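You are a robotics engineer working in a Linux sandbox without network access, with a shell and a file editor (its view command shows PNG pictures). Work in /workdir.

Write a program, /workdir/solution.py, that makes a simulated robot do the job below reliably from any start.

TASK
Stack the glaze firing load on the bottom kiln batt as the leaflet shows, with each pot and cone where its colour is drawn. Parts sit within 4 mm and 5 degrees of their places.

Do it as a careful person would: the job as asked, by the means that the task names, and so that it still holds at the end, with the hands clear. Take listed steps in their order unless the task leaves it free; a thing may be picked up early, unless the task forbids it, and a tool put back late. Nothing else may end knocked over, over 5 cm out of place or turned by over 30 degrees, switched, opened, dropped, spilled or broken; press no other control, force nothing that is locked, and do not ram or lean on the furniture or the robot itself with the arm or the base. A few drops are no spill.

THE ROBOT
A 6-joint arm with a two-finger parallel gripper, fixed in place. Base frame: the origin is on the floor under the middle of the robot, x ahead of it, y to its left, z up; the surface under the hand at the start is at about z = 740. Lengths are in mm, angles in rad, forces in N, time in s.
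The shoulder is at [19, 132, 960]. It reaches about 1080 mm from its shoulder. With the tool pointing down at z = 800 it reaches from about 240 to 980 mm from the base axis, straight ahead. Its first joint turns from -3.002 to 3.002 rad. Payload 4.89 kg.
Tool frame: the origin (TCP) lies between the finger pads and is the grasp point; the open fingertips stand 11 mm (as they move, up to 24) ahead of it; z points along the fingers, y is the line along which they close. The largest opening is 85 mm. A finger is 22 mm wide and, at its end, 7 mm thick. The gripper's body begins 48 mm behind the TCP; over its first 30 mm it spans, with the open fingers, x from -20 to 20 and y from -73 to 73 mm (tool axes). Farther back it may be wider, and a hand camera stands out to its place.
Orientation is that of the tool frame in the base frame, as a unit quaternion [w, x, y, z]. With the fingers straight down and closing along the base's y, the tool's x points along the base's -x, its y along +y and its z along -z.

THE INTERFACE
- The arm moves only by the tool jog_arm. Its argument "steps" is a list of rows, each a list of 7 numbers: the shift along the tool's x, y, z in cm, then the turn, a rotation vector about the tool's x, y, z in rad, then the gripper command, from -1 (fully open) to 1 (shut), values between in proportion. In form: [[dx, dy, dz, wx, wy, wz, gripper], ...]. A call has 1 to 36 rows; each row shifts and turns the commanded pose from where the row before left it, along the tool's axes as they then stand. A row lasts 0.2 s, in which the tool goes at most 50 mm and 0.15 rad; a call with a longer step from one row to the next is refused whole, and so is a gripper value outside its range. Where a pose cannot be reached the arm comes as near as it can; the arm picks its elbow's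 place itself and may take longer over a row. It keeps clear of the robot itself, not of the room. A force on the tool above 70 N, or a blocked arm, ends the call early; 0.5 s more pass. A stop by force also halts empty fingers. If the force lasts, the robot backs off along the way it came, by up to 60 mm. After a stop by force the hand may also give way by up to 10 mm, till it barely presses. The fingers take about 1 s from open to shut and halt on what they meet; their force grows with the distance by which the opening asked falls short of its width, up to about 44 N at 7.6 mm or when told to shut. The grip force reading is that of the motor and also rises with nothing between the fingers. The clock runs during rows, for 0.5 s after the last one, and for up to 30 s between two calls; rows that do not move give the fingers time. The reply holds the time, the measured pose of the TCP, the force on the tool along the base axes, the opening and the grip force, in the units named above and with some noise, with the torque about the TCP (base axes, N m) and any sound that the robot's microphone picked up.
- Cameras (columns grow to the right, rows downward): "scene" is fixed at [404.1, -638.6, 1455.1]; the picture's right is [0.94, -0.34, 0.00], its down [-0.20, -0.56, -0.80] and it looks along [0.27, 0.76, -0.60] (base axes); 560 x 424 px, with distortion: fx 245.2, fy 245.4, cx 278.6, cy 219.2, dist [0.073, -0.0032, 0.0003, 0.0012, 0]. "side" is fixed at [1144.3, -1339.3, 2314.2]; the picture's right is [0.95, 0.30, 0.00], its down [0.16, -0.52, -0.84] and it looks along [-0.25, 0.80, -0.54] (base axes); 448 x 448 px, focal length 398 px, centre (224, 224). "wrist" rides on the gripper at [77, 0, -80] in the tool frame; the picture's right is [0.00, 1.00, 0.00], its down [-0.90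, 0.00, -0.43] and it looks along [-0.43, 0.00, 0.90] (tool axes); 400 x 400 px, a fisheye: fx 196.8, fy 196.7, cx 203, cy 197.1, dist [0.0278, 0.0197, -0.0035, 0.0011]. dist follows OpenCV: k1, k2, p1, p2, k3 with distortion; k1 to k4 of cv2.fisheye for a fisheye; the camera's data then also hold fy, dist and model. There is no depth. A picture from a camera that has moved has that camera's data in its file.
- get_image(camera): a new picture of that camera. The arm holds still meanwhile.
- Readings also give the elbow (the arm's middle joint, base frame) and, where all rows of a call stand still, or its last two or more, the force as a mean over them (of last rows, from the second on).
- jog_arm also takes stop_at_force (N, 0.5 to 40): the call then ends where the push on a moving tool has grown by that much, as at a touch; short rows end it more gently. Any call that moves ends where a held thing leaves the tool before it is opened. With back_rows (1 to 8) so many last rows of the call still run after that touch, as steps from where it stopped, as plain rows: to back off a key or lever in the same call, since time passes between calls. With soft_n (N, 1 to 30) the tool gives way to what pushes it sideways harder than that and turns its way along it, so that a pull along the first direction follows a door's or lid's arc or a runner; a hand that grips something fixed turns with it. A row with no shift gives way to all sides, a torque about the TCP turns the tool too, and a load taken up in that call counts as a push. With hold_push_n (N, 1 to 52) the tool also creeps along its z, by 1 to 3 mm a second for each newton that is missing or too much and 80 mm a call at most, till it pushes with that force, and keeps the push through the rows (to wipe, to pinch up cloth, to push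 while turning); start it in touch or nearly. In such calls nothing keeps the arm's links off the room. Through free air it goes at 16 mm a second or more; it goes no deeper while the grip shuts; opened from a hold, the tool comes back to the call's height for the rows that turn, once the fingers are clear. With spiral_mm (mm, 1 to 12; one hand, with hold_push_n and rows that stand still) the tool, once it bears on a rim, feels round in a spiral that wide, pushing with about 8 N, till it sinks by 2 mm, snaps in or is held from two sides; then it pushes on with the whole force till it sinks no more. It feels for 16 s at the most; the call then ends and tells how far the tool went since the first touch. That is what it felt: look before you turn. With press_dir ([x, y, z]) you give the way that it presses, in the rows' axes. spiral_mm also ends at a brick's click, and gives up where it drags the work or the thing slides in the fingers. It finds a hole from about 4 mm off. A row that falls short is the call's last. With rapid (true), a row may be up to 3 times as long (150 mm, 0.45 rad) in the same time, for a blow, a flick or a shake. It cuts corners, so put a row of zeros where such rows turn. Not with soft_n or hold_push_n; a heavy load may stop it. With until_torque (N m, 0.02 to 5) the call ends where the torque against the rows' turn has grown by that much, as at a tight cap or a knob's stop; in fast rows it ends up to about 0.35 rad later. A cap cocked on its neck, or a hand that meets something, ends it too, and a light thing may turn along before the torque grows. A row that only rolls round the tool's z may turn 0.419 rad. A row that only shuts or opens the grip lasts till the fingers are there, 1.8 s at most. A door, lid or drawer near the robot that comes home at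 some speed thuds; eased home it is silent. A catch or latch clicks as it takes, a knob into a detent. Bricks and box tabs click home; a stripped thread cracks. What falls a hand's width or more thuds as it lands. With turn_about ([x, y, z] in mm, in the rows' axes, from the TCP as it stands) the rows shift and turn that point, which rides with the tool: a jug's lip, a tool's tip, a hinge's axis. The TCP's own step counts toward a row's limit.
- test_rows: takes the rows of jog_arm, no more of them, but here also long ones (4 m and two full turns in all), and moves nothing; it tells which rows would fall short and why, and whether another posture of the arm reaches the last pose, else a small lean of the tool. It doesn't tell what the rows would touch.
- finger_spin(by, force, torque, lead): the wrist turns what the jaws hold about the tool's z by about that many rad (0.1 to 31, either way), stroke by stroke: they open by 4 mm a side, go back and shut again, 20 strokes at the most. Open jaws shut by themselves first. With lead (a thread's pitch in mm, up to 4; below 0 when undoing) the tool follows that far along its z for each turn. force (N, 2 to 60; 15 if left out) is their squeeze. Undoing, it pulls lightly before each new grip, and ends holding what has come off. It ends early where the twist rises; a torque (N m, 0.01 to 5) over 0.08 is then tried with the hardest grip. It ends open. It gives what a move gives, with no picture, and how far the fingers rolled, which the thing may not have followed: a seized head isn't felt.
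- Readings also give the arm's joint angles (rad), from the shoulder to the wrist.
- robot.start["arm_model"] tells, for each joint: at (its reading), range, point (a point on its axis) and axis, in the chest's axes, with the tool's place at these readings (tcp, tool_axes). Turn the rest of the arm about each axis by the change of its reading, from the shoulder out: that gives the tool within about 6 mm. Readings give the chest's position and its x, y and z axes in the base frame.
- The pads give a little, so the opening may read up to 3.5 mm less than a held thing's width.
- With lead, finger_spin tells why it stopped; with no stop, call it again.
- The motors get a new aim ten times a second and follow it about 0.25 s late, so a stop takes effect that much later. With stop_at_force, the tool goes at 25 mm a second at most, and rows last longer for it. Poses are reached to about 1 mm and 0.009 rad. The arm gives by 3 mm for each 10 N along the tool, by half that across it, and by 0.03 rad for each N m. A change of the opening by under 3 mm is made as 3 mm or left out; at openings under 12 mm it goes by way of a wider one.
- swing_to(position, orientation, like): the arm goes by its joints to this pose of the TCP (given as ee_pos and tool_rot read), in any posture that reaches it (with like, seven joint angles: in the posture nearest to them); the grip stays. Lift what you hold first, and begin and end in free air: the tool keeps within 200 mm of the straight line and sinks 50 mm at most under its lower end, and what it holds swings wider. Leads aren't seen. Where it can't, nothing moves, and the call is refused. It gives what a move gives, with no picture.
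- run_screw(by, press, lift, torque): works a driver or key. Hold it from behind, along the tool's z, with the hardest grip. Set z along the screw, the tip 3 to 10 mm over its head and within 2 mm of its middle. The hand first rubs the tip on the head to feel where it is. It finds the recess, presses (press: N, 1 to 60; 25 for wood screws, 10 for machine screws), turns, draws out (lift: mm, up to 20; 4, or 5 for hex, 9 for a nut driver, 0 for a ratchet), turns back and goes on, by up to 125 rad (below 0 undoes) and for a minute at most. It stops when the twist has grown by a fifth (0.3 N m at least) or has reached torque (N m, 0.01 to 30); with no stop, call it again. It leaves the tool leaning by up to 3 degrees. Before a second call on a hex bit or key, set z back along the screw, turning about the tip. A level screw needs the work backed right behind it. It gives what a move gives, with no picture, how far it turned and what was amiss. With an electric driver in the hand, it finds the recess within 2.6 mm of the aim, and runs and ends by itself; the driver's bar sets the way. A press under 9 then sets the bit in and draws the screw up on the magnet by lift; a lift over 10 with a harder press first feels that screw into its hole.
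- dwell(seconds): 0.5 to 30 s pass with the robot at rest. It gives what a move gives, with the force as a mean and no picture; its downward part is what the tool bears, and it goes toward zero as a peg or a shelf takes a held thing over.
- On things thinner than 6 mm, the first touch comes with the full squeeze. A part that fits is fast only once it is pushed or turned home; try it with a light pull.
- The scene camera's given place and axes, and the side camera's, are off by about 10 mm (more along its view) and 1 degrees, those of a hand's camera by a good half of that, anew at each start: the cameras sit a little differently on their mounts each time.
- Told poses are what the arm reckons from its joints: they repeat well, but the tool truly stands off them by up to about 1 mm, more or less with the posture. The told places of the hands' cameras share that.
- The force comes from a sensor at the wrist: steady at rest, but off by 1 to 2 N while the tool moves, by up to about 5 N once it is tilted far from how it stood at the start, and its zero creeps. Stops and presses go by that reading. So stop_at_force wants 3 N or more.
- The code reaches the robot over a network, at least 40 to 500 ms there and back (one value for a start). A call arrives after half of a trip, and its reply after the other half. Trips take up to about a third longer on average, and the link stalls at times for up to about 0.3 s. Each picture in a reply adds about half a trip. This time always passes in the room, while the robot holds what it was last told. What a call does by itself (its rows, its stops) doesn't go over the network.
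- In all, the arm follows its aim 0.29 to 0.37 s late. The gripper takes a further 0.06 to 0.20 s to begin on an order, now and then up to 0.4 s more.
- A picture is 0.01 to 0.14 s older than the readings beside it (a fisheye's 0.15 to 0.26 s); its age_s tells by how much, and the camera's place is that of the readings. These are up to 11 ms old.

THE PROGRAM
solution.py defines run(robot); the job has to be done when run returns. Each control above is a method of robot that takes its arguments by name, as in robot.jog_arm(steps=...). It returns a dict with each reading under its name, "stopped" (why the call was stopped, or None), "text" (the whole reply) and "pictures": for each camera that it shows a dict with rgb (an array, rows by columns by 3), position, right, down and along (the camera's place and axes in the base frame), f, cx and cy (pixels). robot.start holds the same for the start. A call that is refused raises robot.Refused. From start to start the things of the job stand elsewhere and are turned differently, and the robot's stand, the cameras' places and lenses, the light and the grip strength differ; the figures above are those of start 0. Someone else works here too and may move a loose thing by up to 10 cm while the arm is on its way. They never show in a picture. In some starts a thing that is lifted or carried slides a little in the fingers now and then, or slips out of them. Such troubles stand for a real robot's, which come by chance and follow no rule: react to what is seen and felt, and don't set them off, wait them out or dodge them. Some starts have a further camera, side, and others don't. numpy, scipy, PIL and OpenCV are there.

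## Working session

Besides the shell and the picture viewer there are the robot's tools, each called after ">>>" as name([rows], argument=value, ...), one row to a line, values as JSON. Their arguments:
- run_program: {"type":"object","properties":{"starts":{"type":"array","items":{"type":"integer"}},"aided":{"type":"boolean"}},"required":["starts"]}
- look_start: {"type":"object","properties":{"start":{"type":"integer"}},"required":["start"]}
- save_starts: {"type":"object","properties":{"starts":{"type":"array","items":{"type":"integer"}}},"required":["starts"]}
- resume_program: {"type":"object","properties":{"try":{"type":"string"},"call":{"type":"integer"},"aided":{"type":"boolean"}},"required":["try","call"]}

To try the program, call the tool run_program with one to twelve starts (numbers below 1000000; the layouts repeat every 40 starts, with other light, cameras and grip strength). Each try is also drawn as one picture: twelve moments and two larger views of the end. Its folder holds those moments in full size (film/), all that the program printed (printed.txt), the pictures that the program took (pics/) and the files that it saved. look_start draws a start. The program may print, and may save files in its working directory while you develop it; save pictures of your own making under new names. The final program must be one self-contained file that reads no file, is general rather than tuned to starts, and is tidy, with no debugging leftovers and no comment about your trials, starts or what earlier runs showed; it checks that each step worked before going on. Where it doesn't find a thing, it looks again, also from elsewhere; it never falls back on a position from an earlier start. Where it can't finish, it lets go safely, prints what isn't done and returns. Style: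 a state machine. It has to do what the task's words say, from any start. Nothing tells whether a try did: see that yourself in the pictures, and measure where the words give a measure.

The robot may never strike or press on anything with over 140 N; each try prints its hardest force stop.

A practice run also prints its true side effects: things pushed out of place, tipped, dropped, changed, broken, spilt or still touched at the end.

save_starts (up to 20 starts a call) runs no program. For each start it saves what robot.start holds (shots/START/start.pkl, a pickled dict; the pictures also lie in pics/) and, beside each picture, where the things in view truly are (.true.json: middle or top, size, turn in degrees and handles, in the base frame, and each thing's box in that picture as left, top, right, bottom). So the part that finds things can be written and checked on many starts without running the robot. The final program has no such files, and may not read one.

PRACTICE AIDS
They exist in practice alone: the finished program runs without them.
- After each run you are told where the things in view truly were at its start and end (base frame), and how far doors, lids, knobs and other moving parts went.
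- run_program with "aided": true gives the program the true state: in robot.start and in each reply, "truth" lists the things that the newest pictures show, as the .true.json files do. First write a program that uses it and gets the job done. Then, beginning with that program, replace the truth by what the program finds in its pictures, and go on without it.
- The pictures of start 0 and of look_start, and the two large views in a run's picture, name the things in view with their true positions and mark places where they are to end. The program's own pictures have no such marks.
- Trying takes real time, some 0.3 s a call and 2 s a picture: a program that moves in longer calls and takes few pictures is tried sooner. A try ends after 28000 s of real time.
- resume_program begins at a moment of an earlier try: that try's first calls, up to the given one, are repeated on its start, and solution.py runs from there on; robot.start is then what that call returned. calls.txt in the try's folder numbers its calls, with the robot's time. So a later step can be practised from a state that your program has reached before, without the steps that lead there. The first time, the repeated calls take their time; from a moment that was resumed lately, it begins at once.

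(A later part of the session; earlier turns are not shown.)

```bash
cd /workdir; ls; wc -l src/*.py; cat src/a_geo.py src/b_shape.py
```

```text
ba0.py
base.py
cal0.npy
cam.py
collect_run.py
collect_tail.py
colours.pkl
colours2.pkl
dev.py
ed.py
lay.py
leaf0.pkl
pics
runs
shots
solution.py
src
start0
stats.py
t.py
t_feas.py
t_search.py
v
  145 src/a_geo.py
  121 src/b_shape.py
   71 src/c_parts.py
  168 src/d_view.py
  126 src/f_fit.py
  282 src/g_search.py
  256 src/h_plan.py
   77 src/i_arm.py
 1246 total
import copy
from functools import lru_cache

import cv2
import numpy as np
from scipy import ndimage
from scipy.spatial import ConvexHull, cKDTree
from scipy.spatial.transform import Rotation

# ---------------------------------------------------------------- geometry

UP = np.array([0.0, 0.0, 1.0])
TABLE_Z = 740.0


def unit(v):
    v = np.asarray(v, float)
    return v / (np.linalg.norm(v, axis=-1, keepdims=True) + 1e-12)


def rot(vector):
    return Rotation.from_rotvec(np.asarray(vector, float)).as_matrix()


def rotvec(R):
    return Rotation.from_matrix(R).as_rotvec()


def rot_z(angle):
    c, s = np.cos(angle), np.sin(angle)
    return np.array([[c, -s, 0.0], [s, c, 0.0], [0.0, 0.0, 1.0]])


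def heading(angle):
    return np.array([np.cos(angle), np.sin(angle), 0.0])


def angle_between(a, b):
    return float(np.arccos(np.clip(unit(a) @ unit(b), -1, 1)))


def wrap(angle, period=2 * np.pi):
    return (angle + period / 2) % period - period / 2


class Pose:
    """A rigid frame: rotation R and origin p."""

    def __init__(self, R=None, p=(0, 0, 0)):
        self.R = np.eye(3) if R is None else np.asarray(R, float)
        self.p = np.asarray(p, float)

    def __matmul__(self, other):
        return Pose(self.R @ other.R, self.R @ other.p + self.p)

    def inv(self):
        return Pose(self.R.T, -self.R.T @ self.p)

    def to_world(self, points):
        return np.asarray(points, float) @ self.R.T + self.p

    def to_local(self, points):
        return (np.asarray(points, float) - self.p) @ self.R

    def shifted(self, shift):
        return Pose(self.R, self.p + shift)

    def nudged(self, twist):
        """Shifted by twist[:3] and turned by twist[3:], both in its own axes."""
        return Pose(self.R @ rot(twist[3:]), self.p + self.R @ twist[:3])

    @property
    def yaw(self):
        return float(np.arctan2(self.R[1, 0], self.R[0, 0]))

    @property
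    def tilt(self):
        return angle_between(self.R[:, 2], UP)


def between(a, b, share):
    return Pose(a.R @ rot(share * rotvec(a.R.T @ b.R)), a.p + share * (b.p - a.p))


def apart(a, b):
    """The distance and the angle between two poses."""
    return float(np.linalg.norm(a.p - b.p)), float(np.arccos(np.clip((np.trace(a.R.T @ b.R) - 1) / 2, -1, 1)))


def flat_pose(x, y, z, yaw=0.0):
    return Pose(rot_z(yaw), (x, y, z))


def tool_rotation(yaw, lean=0.0, lean_yaw=None):
    """Fingers down with the camera looking towards yaw; they lean towards lean_yaw."""
    towards = heading(yaw if lean_yaw is None else lean_yaw)
    return rot(np.cross(towards, UP) * lean) @ rot_z(yaw) @ np.diag([-1.0, 1.0, -1.0])


# ---------------------------------------------------------------- the arm

ARM_FOOT = np.array([60.0, 0.0, 960.0])
UPPER_ARM, FOREARM, WRIST_LINK, WRIST_TO_TCP = 425.0, 392.0, 100.0, 242.1
UPPER_ARM_SIDE, FOREARM_SIDE, WRIST_SIDE = 138.0, 7.0, 134.0
JOINT_LOW = np.array([-2.9, -1.6, 0.22, -1.1, 0.3, -2.98])
JOINT_HIGH = np.array([2.9, 1.9, 2.7, 4.7, 2.84, 2.98])


def joints_for(tool, leeway=0.0):
    """The six joint angles for a tool pose (elbow up), or None if out of reach."""
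    z = tool.R[:, 2]
    wrist = tool.p - WRIST_TO_TCP * z - ARM_FOOT
    span = np.hypot(wrist[0], wrist[1])
    if span < WRIST_SIDE + 60:
        return None
    base = np.arctan2(wrist[1], wrist[0]) - np.arcsin(WRIST_SIDE / span)
    out, side = heading(base), heading(base + np.pi / 2)
    link = unit(np.cross(z, side))
    end = wrist - WRIST_LINK * link
    r, h = end @ out, end[2]
    cos_bend = (r * r + h * h - UPPER_ARM ** 2 - FOREARM ** 2) / (2 * UPPER_ARM * FOREARM)
    if abs(cos_bend) > 1:
        return None
    bend = np.arccos(cos_bend)
    lift = np.arctan2(r, h) - np.arctan2(FOREARM * np.sin(bend), UPPER_ARM + FOREARM * cos_bend)
    pitch = lift + bend + np.arctan2(link[2], link @ out)
    across = np.cross(link, z)
    roll = np.arctan2(np.cross(across, tool.R[:, 1]) @ z, across @ tool.R[:, 1])
    q = np.array([base, lift, bend, wrap(pitch - 1.8) + 1.8, angle_between(side, z), roll])
    return q if np.all(q > JOINT_LOW - leeway) and np.all(q < JOINT_HIGH + leeway) else None


def arm_points(q):
    """Elbow and forearm's end in the arm's plane, its normal, the wrist's centre and the tool."""
    out, side = heading(q[0]), heading(q[0] + np.pi / 2)
    elbow = ARM_FOOT + UPPER_ARM * (np.sin(q[1]) * out + np.cos(q[1]) * UP)
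    end = elbow + FOREARM * (np.sin(q[1] + q[2]) * out + np.cos(q[1] + q[2]) * UP)
    rise = q[3] - q[1] - q[2]
    link = np.cos(rise) * out + np.sin(rise) * UP
    wrist = end + WRIST_SIDE * side + WRIST_LINK * link
    z = np.cos(q[4]) * side + np.sin(q[4]) * np.cross(side, link)
    across = np.cross(link, z)
    y = np.cos(q[5]) * across + np.sin(q[5]) * np.cross(z, across)
    tool = Pose(np.column_stack([np.cross(y, z), y, z]), wrist + WRIST_TO_TCP * z)
    return elbow, end, side, wrist, tool
from a_geo import *
# ---------------------------------------------------------------- shapes

OUTLINE, CREASE, PRINT = 0, 1, 2


def ring(radius, z, centre=(0.0, 0.0), count=36, phase=0.0):
    a = phase + 2 * np.pi * np.arange(count) / count
    return np.column_stack([centre[0] + radius * np.cos(a), centre[1] + radius * np.sin(a), np.full(count, z)])


def rectangle(x0, x1, y0, y1, z):
    return np.array([[x0, y0, z], [x1, y0, z], [x1, y1, z], [x0, y1, z]], float)


def box(x0, x1, y0, y1, z0, z1):
    return np.vstack([rectangle(x0, x1, y0, y1, z0), rectangle(x0, x1, y0, y1, z1)])


def turned(*profile, **options):
    """The corners of a turned body, from its (radius, height) profile."""
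    return np.vstack([ring(radius, z, **options) for radius, z in profile])


def along(a, b, spacing):
    count = max(1, int(round(np.linalg.norm(b - a) / spacing)))
    return a + (b - a) * ((np.arange(count) + 0.5) / count)[:, None]


class Shape:
    """A union of convex pieces, with marks: closed flat lines that are printed or cut on it."""

    def __init__(self, pieces, marks=(), spacing=3.0):
        self.pieces = [np.asarray(piece, float) for piece in pieces]
        self.corners = np.vstack(self.pieces)
        self.middle = (self.corners.min(0) + self.corners.max(0)) / 2
        self.radius = np.linalg.norm(self.corners - self.middle, axis=1).max()
        self.planes, rows, skin = [], [], []
        random = np.random.default_rng(0)

        def add(a, b, normal_a, normal_b, kind):
            rows.extend([*point, *unit(b - a), *normal_a, *normal_b, kind] for point in along(a, b, spacing))

        for piece in self.pieces:
            hull = ConvexHull(piece)
            normals = hull.equations[:, :3]
            self.planes.append(np.unique(hull.equations.round(4), axis=0))
            triangles = piece[hull.simplices]
            areas = np.linalg.norm(np.cross(*np.diff(triangles, axis=1).swapaxes(0, 1)), axis=1)
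            chosen = random.choice(len(areas), int(hull.area / (1.5 * spacing) ** 2), p=areas / areas.sum())
            skin.append((random.dirichlet([1, 1, 1], len(chosen))[..., None] * triangles[chosen]).sum(1))
            for i, neighbours in enumerate(hull.neighbors):
                for j in neighbours[neighbours > i]:
                    fold = angle_between(normals[i], normals[j])
                    if fold > 0.01:
                        a, b = piece[np.intersect1d(hull.simplices[i], hull.simplices[j])]
                        add(a, b, normals[i], normals[j], CREASE if fold > 0.9 else OUTLINE)
        for line, kind, facing in marks:
            for a, b in zip(line, np.roll(line, -1, 0)):
                add(a, b, facing * UP, facing * UP, kind)
        rows = np.array(rows)
        self.points, self.tangents = rows[:, :3], rows[:, 3:6]
        self.normals_a, self.normals_b, self.kinds = rows[:, 6:9], rows[:, 9:12], rows[:, 12].astype(int)
        self.frame = np.vstack([self.corners, self.points[self.kinds == CREASE]])
        self.skin = np.vstack([self.frame, *skin])
        scatter = random.uniform(self.corners.min(0), self.corners.max(0), (600, 3))
        self.inner = scatter[self.gap(scatter) < -1.0][:80]

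    def gap(self, points):
        """About how far points lie outside the shape (negative inside)."""
        return np.min([(points @ planes[:, :3].T + planes[:, 3]).max(-1) for planes in self.planes], axis=0)

    def hides(self, points, eye, swell=-0.3):
        """Whether the shape stands between the points and the eye."""
        hidden = np.zeros(len(points), bool)
        for planes in self.planes:
            start = points @ planes[:, :3].T + planes[:, 3] - swell
            slope = (eye - points) @ planes[:, :3].T + 1e-9
            t = -start / slope
            hidden |= np.where(slope < 0, t, 0).max(1, initial=0) < np.where(slope > 0, t, 1).min(1, initial=1)
        return hidden

    def contour(self, eye):
        """The edge points seen from the eye, their tangents, outward directions and kinds."""
        sight = eye - self.points
        front_a, front_b = (self.normals_a * sight).sum(1) > 0, (self.normals_b * sight).sum(1) > 0
        outline = front_a != front_b
        keep = np.nonzero(outline | (front_a & front_b & (self.kinds != OUTLINE)))[0]
        if len(self.planes) > 1:
            keep = keep[~self.hides(self.points[keep], eye)]
        return (self.points[keep], self.tangents[keep], (self.normals_a + self.normals_b)[keep],
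                np.where(outline[keep], OUTLINE, self.kinds[keep]))


class Body:
    """A shape at a pose, with how far a fit may move it and how well the last fit went."""

    sunk = -np.inf

    def __init__(self, shape, pose, give=None, colour=None):
        self.shape, self.pose, self.give, self.colour = shape, pose, give, colour
        self.support = self.match = 0.0
        self.seen = 0

    @property
    def centre(self):
        return self.pose.to_world(self.shape.middle)

    @property
    def bottom(self):
        return self.pose.p[2] + (self.shape.corners @ self.pose.R[2]).min()

    @property
    def top(self):
        return self.pose.p[2] + (self.shape.corners @ self.pose.R[2]).max()

    def gap(self, points):
        return self.shape.gap(self.pose.to_local(points))

    def hides(self, points, eye, swell=-0.3):
        return self.shape.hides(self.pose.to_local(points), self.pose.to_local(eye), swell)
```

```bash
cd /workdir; cat src/c_parts.py src/d_view.py
```

```text
from b_shape import *
# ---------------------------------------------------------------- the parts
# Each part's frame lies in the middle of its underside; y points to the back of the drawings.

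BOARD_Z = TABLE_Z + 9.0
BATT_THICK, SHELF_THICK, HOLDER_THICK = 12.0, 8.0, 16.0
PROP_HEIGHT, SETTER_FLOOR, HOLDER_FLOOR = 65.5, 5.0, 4.0
SETTER_SPOTS = [(-60.0, 32.0), (0.0, -36.0), (60.0, 32.0)]
STUD_SPOTS = [(0.0, 58.0), (-88.0, -58.0), (88.0, -58.0)]
SHELF_POT_SPOTS = [(-66.0, 36.0), (66.0, 36.0)]
FINGER_HOLES = [(-27.0, 0.0), (27.0, 0.0)]
HOLDER_SPOT = (0.0, -48.0)
CONE_SPOTS = [(-36.0, 0.0), (0.0, 0.0), (36.0, 0.0)]

BATT = Shape([box(-110, 110, -80, 80, 0, BATT_THICK)],
             [(ring(30.75, BATT_THICK, spot, 48), PRINT, 1) for spot in SETTER_SPOTS], 5.0)
SHELF = Shape([box(-105, 105, -75, 75, 0, SHELF_THICK)],
              [(ring(20.75, SHELF_THICK, spot), PRINT, 1) for spot in SHELF_POT_SPOTS]
              + [(rectangle(-55.7, 55.7, -65.7, -30.3, SHELF_THICK), PRINT, 1)]
              + [(ring(15.5, SHELF_THICK, spot), CREASE, 1) for spot in FINGER_HOLES]
              + [(ring(6.5, SHELF_THICK, spot, 20), CREASE, 1) for spot in STUD_SPOTS], 4.0)
SETTER = Shape([turned((25.5, 0), (25.5, 11))], [(ring(21, 10.6), CREASE, 1)])
POT = Shape([turned((15.6, 0), (21.3, 35)), turned((22.8, 33.5), (23, 43.3))], [(ring(19.8, 44), CREASE, 1)])
PROP = Shape([turned((13, 0), (13, PROP_HEIGHT)), turned((5.5, PROP_HEIGHT - 1), (5.4, 70.5), (3.8, 73), count=18)],
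             [(ring(7, 0, count=18), CREASE, -1)])
HOLDER = Shape([box(-52, 52, -14, 14, 0, HOLDER_THICK)],
               [(ring(9.7, HOLDER_THICK, spot, 24), CREASE, 1) for spot in CONE_SPOTS])
CONE = Shape([turned((9, 0), (9, 26), (3.8, 60), count=3, phase=-np.pi / 2)], spacing=2.0)

# The leaflet's frame lies in the middle of its lower edge, with y up the page and z out of it.
LEAFLET_SLOPE = np.radians(60.0)
LEAFLET = Shape([box(-210, 210, 0, 302, -2, 0),
                 [(x, y, z) for x in (-208, 208) for y, z in ((3, -3), (200, -3), (72, -130))],
                 [(x, y, z) for x in (-210, 210) for y, z in ((0, -3), (2, -2), (97, -170), (99, -169))]],
                [(rectangle(x0, x1, y0, y1, 0), PRINT, 1) for x0, x1, y0, y1 in (
                    (-201, 201, 8.3, 270.5), (-201, 201, 95.5, 183.5), (-100.5, 100.5, 95.5, 270.5),
                    (0, 201, 8.3, 270.5))], 8.0)


class Rest:
    """A way for a part to lie.

    The headings differ in bulk and are searched for; the turns, added to them, only show in the edges.
    """

    def __init__(self, shape, turn, headings, turns):
        self.R = rot(turn)
        self.lift = -(shape.corners @ self.R[2]).min()
        self.headings, self.turns = headings, turns


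class Kind:
    """A sort of part: its shape, the ways it may lie (the proper one first) and its symmetry about z."""

    def __init__(self, name, shape, period, rests):
        self.name, self.shape, self.period = name, shape, period
        self.rests = [Rest(shape, *rest) for rest in rests]


ONE_WAY, BOTH_WAYS, HALF_TURN, FULL_TURN = [0.0], [0.0, np.pi], np.arange(12) * np.pi / 12, np.arange(36) * np.pi / 18
UPRIGHT, ON_SIDE, OVERTURNED, ROUND = (0, 0, 0), (np.pi / 2, 0, 0), (np.pi, 0, 0), 0.0
BATTS = Kind("batt", BATT, 2 * np.pi, [(UPRIGHT, FULL_TURN[:18], BOTH_WAYS)])
SHELVES = Kind("shelf", SHELF, 2 * np.pi, [(UPRIGHT, FULL_TURN[:18], BOTH_WAYS)])
SETTERS = Kind("setter", SETTER, ROUND, [(UPRIGHT, ONE_WAY, ONE_WAY), (OVERTURNED, ONE_WAY, ONE_WAY)])
POTS = Kind("pot", POT, ROUND, [(UPRIGHT, ONE_WAY, ONE_WAY), ((1.35, 0, 0), ONE_WAY, FULL_TURN[::6]),
                                (OVERTURNED, ONE_WAY, ONE_WAY)])
PROPS = Kind("prop", PROP, ROUND, [(UPRIGHT, ONE_WAY, ONE_WAY), (ON_SIDE, HALF_TURN, BOTH_WAYS)])
HOLDERS = Kind("holder", HOLDER, np.pi, [(UPRIGHT, HALF_TURN, ONE_WAY), (ON_SIDE, HALF_TURN, BOTH_WAYS),
                                         (OVERTURNED, HALF_TURN, ONE_WAY)])
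CONES = Kind("cone", CONE, 2 * np.pi / 3, [(UPRIGHT, ONE_WAY, HALF_TURN[:8:2]),
                                           ((-np.pi / 2, 0, 0), HALF_TURN, BOTH_WAYS)])
from c_parts import *
# ---------------------------------------------------------------- colours
# log(red / green), log(blue / green), their spread along and across the hue, log brightness, its spread

COLOURS = {
    "white": (0.02, -0.08, 0.060, 0.025, -0.10, 0.25),
    "clay": (0.11, -0.15, 0.045, 0.025, 0.03, 0.16),
    "grey": (0.03, -0.05, 0.070, 0.035, -1.00, 0.25),
    "terracotta": (0.45, -0.26, 0.080, 0.050, -0.32, 0.28),
    "red": (0.65, -0.16, 0.090, 0.055, -0.50, 0.28),
    "blue": (-0.26, 0.39, 0.090, 0.035, -0.75, 0.30),
    "yellow": (0.18, -0.88, 0.200, 0.070, -0.38, 0.30),
    "teal": (-0.65, -0.05, 0.170, 0.070, -0.80, 0.35),
    "pink": (0.45, 0.10, 0.100, 0.060, -0.43, 0.33),
    "green": (-0.32, -0.58, 0.130, 0.080, -0.85, 0.40),
    "board": (0.13, -0.28, 0.040, 0.028, -0.05, 0.16),
    "dark wood": (0.24, -0.28, 0.100, 0.035, -0.80, 0.35),
    "table": (-0.16, 0.15, 0.060, 0.030, -0.15, 0.25),
}
NEUTRAL = np.array([-0.03, 0.0])


def tints(rgb):
    logs = np.log(rgb + 6.0)
    return logs[..., 0] - logs[..., 1], logs[..., 2] - logs[..., 1]


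def classify(rgb, exposure, cast):
    """For each colour, how likely it is that each pixel shows it."""
    red, blue = tints(rgb)
    brightness = np.log((rgb.max(-1) + 1) / exposure)
    clipped = (rgb[..., 0] > 250) & (rgb[..., 1] < 250)
    odds = {}
    for name, (mean_red, mean_blue, lengthwise, crosswise, level, spread) in COLOURS.items():
        cos, sin = unit(np.array([mean_red, mean_blue]) - NEUTRAL).tolist()
        a, b = red - float(mean_red + cast[0]), blue - float(mean_blue + cast[1])
        a = np.where(clipped & (a < 0), 0.3 * a, a)
        miss = (((a * cos + b * sin) / lengthwise) ** 2 + ((b * cos - a * sin) / crosswise) ** 2
                + ((brightness - level) / spread) ** 2)
        odds[name] = (1 + miss / 6) ** -4.5 / (lengthwise * crosswise * spread)
    total = sum(odds.values()) + 1.0
    odds["white"] += odds.pop("clay")
    return {name: value / total for name, value in odds.items()}


# ---------------------------------------------------------------- the hand and its camera


def fingertip(opening):
    """How far the fingertips stand ahead of the TCP."""
    return -33.0 + np.sqrt(57.5 ** 2 - (opening / 2 - 5.7) ** 2)


def hand_pieces(opening):
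    """The gripper as convex pieces in the tool frame."""
    tip, face = fingertip(opening), opening / 2
    right = [box(-11, 11, face, face + 8, tip - 38, tip),
             np.vstack([box(-11, 11, face + 2, face + 8, tip - 57, tip - 16),
                        box(-14, 14, face + 8, face + 31, tip - 57, tip - 44)]),
             np.vstack([box(-20, 20, face + 1, face + 14, tip - 51, tip - 38), box(-20, 20, 6, 20, -84, -70)]),
             np.vstack([box(-14, 14, face + 18, face + 31, tip - 57, tip - 45),
                        box(-14, 14, 30, 50 + 0.22 * opening, -95, -66)])]
    palm = np.vstack([box(-20, 20, -22, 22, -52, -50), turned((40, -68), (42, -95), count=12)])
    return right + [piece * [1, -1, 1] for piece in right] + [palm]


def rotation_of(quaternion):
    w, x, y, z = quaternion
    return Rotation.from_quat([x, y, z, w]).as_matrix()


def told_place(picture):
    axes = np.column_stack([picture["right"], picture["down"], picture["along"]])
    u, _, vt = np.linalg.svd(axes)
    return Pose(u @ vt, picture["position"])


class Camera:
    """The wrist camera: its fisheye lens, its told mount and how far that is off."""

    def __init__(self, picture, tool):
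        self.focal = np.array([picture["f"], picture["fy"]], float)
        self.centre = np.array([picture["cx"], picture["cy"]], float)
        self.lens = np.array([*picture["dist"][::-1], 1.0])
        self.told_mount, self.readings = tool.inv() @ told_place(picture), 0
        self.calibrated, self.cast = False, np.zeros(2)
        self.correct(np.zeros(6))

    def correct(self, error):
        self.error, self.correction = error, Pose().nudged(error)
        self.mount = self.told_mount @ self.correction

    def note(self, picture, tool):
        """Average the told mount over the pictures, against the noise of the readings."""
        self.readings += 1
        self.told_mount = between(self.told_mount, tool.inv() @ told_place(picture), 1 / self.readings)
        self.correct(self.error)

    def project(self, points):
        r = np.hypot(points[..., 0], points[..., 1]) + 1e-9
        theta = np.minimum(np.arctan2(r, points[..., 2]), 1.6)
        return points[..., :2] * (theta * np.polyval(self.lens, theta * theta) / r)[..., None] * self.focal + self.centre


def sample(image, pixels, method=cv2.INTER_LINEAR):
    """The image's values at pixel positions given as a 2-D array of (column, row)."""
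    return cv2.remap(image, pixels.astype(np.float32), None, method, borderMode=cv2.BORDER_CONSTANT)


class View:
    """One wrist picture, with the place it was taken from."""

    def __init__(self, picture, camera, opening):
        self.camera, self.opening = camera, opening
        self.told = told_place(picture)
        self.rgb = np.asarray(picture["rgb"], np.float32)
        self.smooth = cv2.GaussianBlur(self.rgb, (0, 0), 0.6)
        self.forget()

    def forget(self):
        """Drop what was worked out under an earlier calibration."""
        self.maps = {}

    @property
    def place(self):
        return self.told @ self.camera.correction

    @property
    def tool(self):
        return self.told @ self.camera.told_mount.inv()

    def pixels(self, points):
        return self.camera.project(self.place.to_local(points))

    @property
    def clear(self):
        """1 where the picture shows the room, 0 on the hand and outside the lens's circle."""
        if "clear" not in self.maps:
            blind = np.zeros(self.rgb.shape[:2], np.uint8)
            for piece in hand_pieces(self.opening):
                outline = self.camera.project(self.camera.mount.to_local(piece))
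                cv2.fillConvexPoly(blind, cv2.convexHull(outline.round().astype(np.int32)), 1)
            margin = 5 if self.camera.calibrated else 25
            blind = cv2.dilate(blind, np.ones((margin, margin), np.uint8))
            rows, columns = np.indices(blind.shape)
            radius = np.hypot(columns - self.camera.centre[0], rows - self.camera.centre[1])
            blind[(radius > 0.5 * blind.shape[0]) & (self.smooth.max(2) < 12)] = 1
            blind[[0, -1], :] = blind[:, [0, -1]] = 1
            self.maps["clear"] = 1 - cv2.dilate(blind, np.ones((3, 3), np.uint8)).astype(np.float32)
        return self.maps["clear"]

    def shows(self, pixels):
        return sample(self.clear, np.atleast_2d(pixels)[None])[0] > 0.99

    def likeness(self, colour):
        """For each pixel, from 0 to 1, how much it looks like the colour."""
        if "colours" not in self.maps:
            exposure = float(np.percentile(self.smooth.max(2)[self.clear > 0], 80))
            self.maps["colours"] = classify(self.smooth, max(exposure, 120.0), self.camera.cast)
        return self.maps["colours"][colour]

    def covered(self, bodies, margin=5):
        """1 on and near the bodies' images."""
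        mask = np.zeros(self.rgb.shape[:2], np.uint8)
        for body in bodies:
            outline = self.pixels(body.pose.to_world(np.vstack([body.shape.corners, body.shape.points])))
            cv2.fillConvexPoly(mask, cv2.convexHull(outline.round().astype(np.int32)), 1)
        return cv2.dilate(mask, np.ones((margin, margin), np.uint8))
```

```bash
cd /workdir; cat src/f_fit.py src/g_search.py
```

```text
from d_view import *
# ---------------------------------------------------------------- fitting shapes to pictures

FREE = np.array([30, 30, 30, 0.5, 0.5, 0.5])
LEVEL = np.array([30, 30, 0.02, 1e-4, 1e-4, 0.5])
MOUNT_GIVE = np.array([8, 8, 8, 0.02, 0.02, 0.02])
STEP = 0.5


def visible_contour(body, view, others=()):
    """The body's edge points in a view: local points, pixels, outward normals and kinds."""
    eye = view.place.p
    points, tangents, outward, kinds = body.shape.contour(body.pose.to_local(eye))
    if not len(points):
        return points, np.zeros((0, 2)), np.zeros((0, 2)), kinds
    world = body.pose.to_world(np.stack([points, points + 0.1 * tangents, points + 0.1 * outward]))
    pixels, ahead, outside = view.pixels(world)
    normals = unit(ahead - pixels)[:, ::-1] * [1, -1]
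    normals *= np.where(((outside - pixels) * normals).sum(1) < 0, -1, 1)[:, None]
    end_on = np.abs((unit(eye - world[0]) * (tangents @ body.pose.R.T)).sum(1)) > 0.97
    keep = view.shows(pixels) & ~end_on & (points[:, 2] > body.sunk)
    for other in others:
        if keep.any():
            keep[keep] = ~other.hides(world[0][keep], eye)
    return points[keep], pixels[keep], normals[keep], kinds[keep]


def in_the_way(others, body, eye):
    """Those of the other bodies that might hide some of this one."""
    line = np.linspace(body.centre, eye, 16)
    return [other for other in others if other is not body and other.gap(line).min() < body.shape.radius + 10
            and other.top > body.bottom + 1]


def search_lines(pixels, normals, reach):
    offsets = np.arange(-reach, reach + STEP / 2, STEP)
    return offsets, pixels[:, None] + offsets[:, None] * normals[:, None]


def strongest(response, offsets, reach):
    """For each line of responses, the offset and height of its best peak; near peaks are preferred."""
    left, here, right = response[:, :-2], response[:, 1:-1], response[:, 2:]
    offsets = offsets[1:-1]
    peaks = here * ((here >= left) & (here > right)) * np.exp(-(offsets / reach) ** 2) * (np.abs(offsets) <= reach)
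    rows, best = np.arange(len(here)), peaks.argmax(1)
    a, b, c = left[rows, best], here[rows, best], right[rows, best]
    shift = np.clip(0.5 * (a - c) / np.minimum(a - 2 * b + c, -1e-6), -1, 1)
    return offsets[best] + STEP * shift, np.where(peaks[rows, best] > 0, b, 0)


def edge_offsets(view, pixels, normals, kinds, reach):
    """How far along its normal each edge truly lies, and how clear it is (0 to 1)."""
    offsets, lines = search_lines(pixels, normals, reach + 2.0)
    colours = sample(view.smooth, lines, cv2.INTER_CUBIC)
    grey = colours.mean(2)
    step = np.linalg.norm(colours[:, 5:-1] - colours[:, 1:-5], axis=2)
    valley = np.maximum(np.minimum(grey[:, 6:], grey[:, :-6]) - grey[:, 3:-3], 0)
    valley = np.where(valley > 0, (grey[:, 6:] + grey[:, :-6]) / 2 - grey[:, 3:-3], 0)
    response = np.where((kinds == PRINT)[:, None], 5 * valley, step) * sample(view.clear, lines)[:, 3:-3]
    found, height = strongest(response, offsets[3:-3], reach)
    return found, height ** 2 / (height ** 2 + 22.0 ** 2)


def region_offsets(view, colour, pixels, normals, reach):
    """The same for the border of a patch of the given colour."""
    offsets, lines = search_lines(pixels, normals, reach + 3.5)
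    total = np.cumsum(sample(view.likeness(colour), lines), axis=1)
    response = (2 * total[:, 6:-6] - total[:, :-12] - total[:, 12:]) / 6
    response *= sample(view.clear, lines)[:, 12:]
    found, height = strongest(np.maximum(response, 0), offsets[6:-6] + STEP / 2, reach)
    return found, np.clip(1.5 * height, 0, 1) ** 2


def fit(bodies, views, reaches=(3, 2, 1.5, 1.5), by_colour=False, others=(), camera=None, axes=np.eye(3)):
    """Move the bodies (and the camera's mount, if given) till their edges meet those in the views.

    Each body's give says how far it may shift along and turn about the axes.
    """
    starts = [(body.centre, body.pose.R) for body in bodies]
    blockers = [[in_the_way([*bodies, *others], body, view.place.p) for view in views] for body in bodies]
    size = 6 * len(bodies) + 6
    for reach in reaches:
        blocks = []
        for index, body in enumerate(bodies):
            for view, hiding in zip(views, blockers[index]):
                points, pixels, normals, kinds = visible_contour(body, view, hiding)
                if by_colour:
                    points, pixels, normals = (a[kinds == OUTLINE] for a in (points, pixels, normals))
                if len(points) < 5:
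                    continue
                if by_colour:
                    found, clarity = region_offsets(view, body.colour, pixels, normals, reach)
                else:
                    found, clarity = edge_offsets(view, pixels, normals, kinds, reach)
                place, world = view.place, body.pose.to_world(points)
                seen = place.to_local(world)
                moved = view.camera.project(seen + 0.01 * np.eye(3)[:, None])
                slope = ((moved - pixels) * normals).sum(2).T / 0.01
                own = slope @ place.R.T @ axes
                jacobian = np.zeros((len(points), size))
                jacobian[:, 6 * index:6 * index + 6] = np.hstack([own, np.cross((world - body.centre) @ axes, own)])
                jacobian[:, -6:] = -np.hstack([slope, np.cross(seen, slope)])
                blocks.append((jacobian, found, clarity, np.full(len(points), index)))
        if not blocks:
            for body in bodies:
                body.support, body.seen = 0.0, 0
            return
        jacobian, found, clarity, owner = (np.concatenate(column) for column in zip(*blocks))
        give = np.concatenate([body.give for body in bodies] + [MOUNT_GIVE if camera else np.full(6, 1e-7)])
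        drift = [np.concatenate([(body.centre - centre) @ axes, rotvec(body.pose.R @ R.T) @ axes])
                 for body, (centre, R) in zip(bodies, starts)]
        drift = np.concatenate(drift + [camera.error if camera else np.zeros(6)])
        scaled, change = jacobian * give, np.zeros(size)
        for width in (reach, reach / 2, reach / 4, reach / 4):
            weight = clarity / (1 + ((found - scaled @ change) / width) ** 2) / (0.3 + reach / 4) ** 2
            change = np.linalg.solve((scaled.T * weight) @ scaled + np.eye(size),
                                     (scaled.T * weight) @ found - drift / give)
        agree = clarity * np.exp(-((found - scaled @ change) / 0.8) ** 2)
        change *= give
        for index, body in enumerate(bodies):
            pivot = Pose(axes, body.centre)
            body.pose = pivot.nudged(change[6 * index:6 * index + 6]) @ pivot.inv() @ body.pose
            body.seen = int((owner == index).sum())
            body.support = float(agree[owner == index].sum() / max(body.seen, 1))
        if camera:
            camera.correct(camera.error + change[-6:])
from f_fit import *
# ---------------------------------------------------------------- searching for parts

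LOOSE = np.array([15, 15, 5, 0.15, 0.15, 0.4])
PLATE = np.array([30, 30, 2, 1e-4, 1e-4, 0.5])
SHELF_REST_Z = BOARD_Z + 20.0
FOUND = 0.24


class Part(Body):
    """A body of a known kind and colour."""

    def __init__(self, kind, colour, pose, give=LOOSE):
        super().__init__(kind.shape, pose, give, colour)
        self.kind, self.held, self.views = kind, False, []

    @property
    def sunk(self):
        """A standing cone's foot is out of sight in its hole."""
        return 12.0 if self.kind is CONES and self.pose.tilt < 0.5 and not self.held else -np.inf

    @property
    def score(self):
        return self.support * self.match

    @property
    def rank(self):
        """The score, with a lead for parts that stand as they should."""
        return self.score * (1.0 if self.pose.tilt < 0.7 else 0.7)

    def copy(self, pose=None, give=None):
        twin = copy.copy(self)
        twin.pose, twin.give = pose or self.pose, self.give if give is None else give
        return twin


def unhidden(view, colour, known):
    """1 where the picture can tell about this colour: not on the hand, the leaflet or things of that colour."""
    screens = [body for body in known if body.colour == colour or body.shape is LEAFLET]
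    key = tuple(body.pose for body in screens)
    if view.maps.get("screens") != key:
        view.maps["screens"], view.maps["unhidden"] = key, view.clear * (1 - view.covered(screens))
    return view.maps["unhidden"]


class Volume:
    """A grid of points over a level frame, which tells where all views agree on a colour."""

    def __init__(self, views, frame, size, step, heights):
        self.views, self.frame, self.step, self.heights = views, frame, step, np.asarray(heights, float)
        self.xs, self.ys = (np.arange(-half, half + 1, step) for half in np.array(size) / 2)
        z, y, x = np.meshgrid(self.heights - frame.p[2], self.ys, self.xs, indexing="ij")
        points = frame.to_world(np.stack([x, y, z], -1).reshape(-1, len(self.xs), 3))
        self.pixels = [view.pixels(points).astype(np.float32) for view in views]
        self.weights = [(400 / np.linalg.norm(points - view.place.p, axis=2)).astype(np.float32) ** 2 for view in views]

    def agreement(self, colour, known=()):
        votes, voters = 0.0, 0.25
        for view, pixels, weight in zip(self.views, self.pixels, self.weights):
            usable = unhidden(view, colour, known)
            votes = votes + weight * sample(view.likeness(colour) * usable, pixels)
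            voters = voters + weight * sample(usable, pixels)
        return (votes / voters).reshape(len(self.heights), len(self.ys), len(self.xs))

    def lookup(self, agreement, points):
        """The agreement at points of the room."""
        x, y, _ = np.moveaxis(self.frame.to_local(points), -1, 0)
        level = np.interp(points[..., 2], self.heights, np.arange(len(self.heights)))
        return ndimage.map_coordinates(agreement, [level, (y - self.ys[0]) / self.step, (x - self.xs[0]) / self.step],
                                       order=1)

    def response(self, agreement, shape, pose):
        """For each place, how much better the colour is agreed on inside the shape than around it."""
        half = int(shape.radius / self.step) + 3
        x, y = np.meshgrid(*[self.step * np.arange(-half, half + 1)] * 2)
        heights = pose.to_world(shape.corners)[:, 2]
        inside = around = count = 0.0
        for level, z in zip(agreement, self.heights):
            if heights.min() < z < heights.max():
                gap = shape.gap(pose.to_local(np.dstack([x, y, np.full(x.shape, z)])))
                core = (gap < 0).astype(np.float32)
                rim = cv2.dilate(core, np.ones((7, 7))) - cv2.dilate(core, np.ones((3, 3)))
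                if core.any():
                    kernel = core - rim * core.sum() / rim.sum()
                    inside, count = inside + cv2.filter2D(level, -1, kernel, borderType=cv2.BORDER_CONSTANT), count + core.sum()
        return inside / count if count else np.zeros_like(agreement[0])

    def guesses(self, kind, colour, known, floors, count):
        """Likely poses for parts of a kind, as (strength, pose), the likeliest first."""
        agreement, found = self.agreement(colour, known), []
        for rest in kind.rests:
            poses = []
            for floor in floors:
                for yaw in rest.headings:
                    R = rot_z(yaw) @ rest.R
                    poses.append(Pose(R, [*(-R @ kind.shape.middle)[:2], floor + rest.lift]))
            responses = np.array([self.response(agreement, kind.shape, pose) for pose in poses])
            best = responses.max(0)
            for _ in range(count):
                row, column = np.unravel_index(best.argmax(), best.shape)
                if best[row, column] < 0.15:
                    break
                spot = self.frame @ flat_pose(self.xs[column], self.ys[row], -self.frame.p[2])
                pose = poses[responses[:, row, column].argmax()]
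                found.append((float(best[row, column]), [spot @ flat_pose(0, 0, 0, turn) @ pose for turn in rest.turns]))
                cv2.circle(best, (int(column), int(row)), int(max(22.0, 0.6 * kind.shape.radius) / self.step), 0, -1)
        return sorted(found, key=lambda guess: -guess[0])


def nearest_views(views, point, count, known=()):
    """The views that show the point from closest by."""
    screens = [body for body in known if body.shape is LEAFLET]
    showing = [view for view in views if view.shows(view.pixels(point))[0]
               and not any(screen.hides(point[None], view.place.p)[0] for screen in screens)]
    return sorted(showing, key=lambda view: np.linalg.norm(view.place.p - point))[:count]


def colour_match(body, views, others=()):
    """How much of the body has its colour, less how much of its surroundings has."""
    points = body.pose.to_world(body.shape.inner[body.shape.inner[:, 2] > body.sunk])
    inside, outside = [], []
    for view in views:
        hiding, likeness = in_the_way(others, body, view.place.p), view.likeness(body.colour)
        pixels = view.pixels(points)
        keep = view.shows(pixels)
        for other in hiding:
            keep &= ~other.hides(points, view.place.p)
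        inside.extend(sample(likeness, pixels[None])[0][keep])
        _, pixels, normals, kinds = visible_contour(body, view, hiding)
        around = (pixels + 3.5 * normals)[None, kinds == OUTLINE]
        if around.size:
            outside.extend(sample(likeness, around)[sample(unhidden(view, body.colour, others), around) > 0.99])
    return float(np.mean(inside) - sum(outside) / (len(outside) + 20)) if len(inside) > 10 else 0.0


def refine(part, views, others=(), rough_give=LEVEL, rough=(7, 5, 3), axes=np.eye(3)):
    """A copy of the part, fitted first by its colour and then by its edges, and rated."""
    fitted = part.copy(give=rough_give)
    fit([fitted], views, rough, by_colour=True, others=others, axes=axes)
    fitted.give = part.give
    fit([fitted], views, (3.5, 2.5, 1.5, 1.5), others=others, axes=axes)
    fitted.match = colour_match(fitted, views, others)
    return fitted


def polish(part, views, others=()):
    """The best of several fits that begin near the part's pose."""
    tries = [refine(part, views, others), refine(part, views, others, LOOSE)]
    for lean in 0.25 * np.array([(1, 0, 0), (-1, 0, 0), (0, 1, 0), (0, -1, 0)]):
        pivot = Pose(p=tries[0].centre)
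        leaning = part.copy(Pose(rot(lean), pivot.p) @ pivot.inv() @ tries[0].pose)
        tries.append(refine(leaning, views, others, rough=()))
    return max(tries, key=lambda one: one.score)


def overlap(a, b):
    """Whether two bodies claim much of the same space."""
    return np.linalg.norm(a.centre - b.centre) < a.shape.radius + b.shape.radius and max(
        (a.gap(b.pose.to_world(b.shape.inner)) < 0).mean(), (b.gap(a.pose.to_world(a.shape.inner)) < 0).mean()) > 0.15


def search(volume, kind, colour, known, floors, count):
    """Up to count parts of a kind and colour in a volume, the surest first."""
    guesses, candidates, found = volume.guesses(kind, colour, known, floors, count + 2), [], []
    for strength, poses in guesses:
        if strength > 0.4 * guesses[0][0]:
            parts = [Part(kind, colour, pose) for pose in poses]
            views = nearest_views(volume.views, parts[0].centre, 5, known)
            best = max((refine(part, views, known) for part in parts), key=lambda one: one.score)
            if best.score > 0.2 and not any(overlap(best, other) and best.rank < 0.5 * other.rank for other in candidates):
                best = max(best, polish(best, views, known), key=lambda one: one.score)
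            best.views = views
            candidates.append(best)
    for part in sorted(candidates, key=lambda one: -one.rank):
        if part.score > FOUND and not any(overlap(part, other) for other in [*known, *found]):
            found.append(part)
    return found[:count]


def find_plates(views, camera):
    """The batt and the shelf, or None. They also calibrate the camera."""
    volume = Volume(views, flat_pose(500, 100, 0), (1200, 2000), 8, [TABLE_Z + 6, SHELF_REST_Z + 4])
    pairs = [(strength + other_strength, batt[0], shelf[0])
             for strength, batt in volume.guesses(BATTS, "white", [], [TABLE_Z], 3)
             for other_strength, shelf in volume.guesses(SHELVES, "white", [], [SHELF_REST_Z], 3)
             if np.linalg.norm(batt[0].p - shelf[0].p) > 140]
    for _, batt, shelf in sorted(pairs, key=lambda pair: -pair[0]):
        plates = [Part(BATTS, "white", batt, LEVEL), Part(SHELVES, "white", shelf, PLATE)]
        fit(plates, views, (10, 8, 6), by_colour=True, camera=camera)
        fit(plates, views, (5, 4, 3, 2), camera=camera)
        plates = [better_way_round(plate, views) for plate in plates]
        fit(plates, views, (2, 1.5, 1.5), camera=camera)
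        if min(plate.support for plate in plates) > 0.42:
            return plates
        camera.correct(np.zeros(6))
    return None


def better_way_round(plate, views, others=()):
    both = [plate.copy(plate.pose @ flat_pose(0, 0, 0, turn)) for turn in BOTH_WAYS]
    for one in both:
        fit([one], views, (2, 1.5), others=others)
    return max(both, key=lambda one: one.support)


def find_leaflet(views, plates):
    """The leaflet that faces the batt, or None."""
    batt = plates[0].pose
    volume = Volume(views, flat_pose(*batt.p[:2], 0), (1400, 1400), 10, np.arange(745, 1040, 20))
    agreement = volume.agreement("white", plates)
    across, up = np.linspace(-195, 195, 5), np.linspace(15, 290, 5)
    page = [(x, y, 0) for x in across for y in up]
    beside = ([(x, y, 0) for x in (-226, 226) for y in up] + [(x, 320, 0) for x in across]
              + [(x, -8, 14) for x in np.repeat(across, 2)])
    weights = np.repeat([1 / len(page), -1 / len(beside)], [len(page), len(beside)])
    slope = Pose(rot((LEAFLET_SLOPE, 0, 0)), (0, 0, TABLE_Z + 3.5))
    offsets = np.array([(x, y, 0) for x in range(-360, 361, 15) for y in range(75, 480, 15)], float)
    guesses = []
    for yaw in np.radians(np.arange(0, 360, 5)):
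        facing = flat_pose(*batt.p[:2], 0, yaw)
        scores = volume.lookup(agreement, facing.to_world(offsets[:, None] + slope.to_world(page + beside))) @ weights
        guesses.append((scores.max(), facing @ slope.shifted(offsets[scores.argmax()])))
    leaflets = [Body(LEAFLET, pose, LEVEL, "white") for _, pose in sorted(guesses, key=lambda guess: -guess[0])[:3]]
    for leaflet in leaflets:
        fit([leaflet], views, (14, 10, 7, 5, 3), by_colour=True)
        fit([leaflet], views, (4, 3, 2, 1.5))
    best = max(leaflets, key=lambda leaflet: leaflet.support)
    return best if best.support > 0.25 else None


def find_boards(views, frame, size, known):
    """The wooden boards that the parts are laid out on."""
    volume = Volume(views, frame, size, 4, [BOARD_Z])
    wood = (volume.agreement("board", known)[0] > 0.5).astype(np.uint8)
    wood = cv2.morphologyEx(cv2.morphologyEx(wood, cv2.MORPH_OPEN, np.ones((3, 3))), cv2.MORPH_CLOSE, np.ones((5, 5)))
    boards = []
    for outline in cv2.findContours(wood, cv2.RETR_EXTERNAL, cv2.CHAIN_APPROX_NONE)[0]:
        if cv2.contourArea(outline) * volume.step ** 2 > 10000:
            (column, row), (length, width), angle = cv2.minAreaRect(outline)
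            x, y = (np.array([length, width]) + 1) * volume.step / 2
            middle = flat_pose(volume.xs[0] + column * volume.step, volume.ys[0] + row * volume.step, 0, np.radians(angle))
            boards.append(Body(Shape([box(-x, x, -y, y, TABLE_Z, BOARD_Z)], spacing=15.0), frame @ middle))
    return boards


# ---------------------------------------------------------------- reading the leaflet

POT_COLOURS = ["blue", "yellow", "teal", "pink", "green"]

# Where the page shows the pots on the setters (step 3), and the pots and cones of the finished load.
DRAWN_LOWER_POTS = [(34.5, 238.5), (47.2, 223.0), (73.0, 233.0)]
DRAWN_UPPER_POTS = [(-120.5, 78.5), (-75.5, 70.5)]
DRAWN_CONES = [(-117.5, 61.0), (-104.8, 59.5), (-93.1, 58.5)]


def drawn_colours(view, leaflet, spots, half_width):
    """The colour that a view shows at each spot of the page."""
    patch = np.array([(x, y, 0) for x in np.linspace(-half_width, half_width, 5) for y in np.linspace(-3, 3, 7)])
    pixels = view.pixels(leaflet.pose.to_world(np.array([(*spot, 0) for spot in spots])[:, None] + patch))
    if sample(view.clear, pixels).min() < 0.99:
        return None
    return np.median(sample(view.rgb, pixels), axis=1)


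def name_pots(colours, cast):
    """The names of the five pots' colours, or None if they aren't plain."""
    drawn = np.column_stack(tints(colours)) - cast - NEUTRAL
    known = np.array([COLOURS[name][:2] for name in POT_COLOURS]) - NEUTRAL
    agreement = unit(drawn) @ unit(known).T
    best = agreement.argmax(1)
    plain = len(set(best)) == 5 and agreement.max(1).min() > 0.8 and np.linalg.norm(drawn, axis=1).min() > 0.12
    return [POT_COLOURS[index] for index in best] if plain else None


def name_cones(colours):
    """The names of the three cones' colours, or None if they aren't plain."""
    redness, brightness = tints(colours)[0], colours.mean(1)
    *others, red = np.argsort(redness)
    grey, white = sorted(others, key=lambda index: brightness[index])
    if redness[red] - redness[others].max() < 0.15 or brightness[white] < 1.25 * brightness[grey]:
        return None
    return [{red: "red", white: "white", grey: "grey"}[index] for index in range(3)]
```

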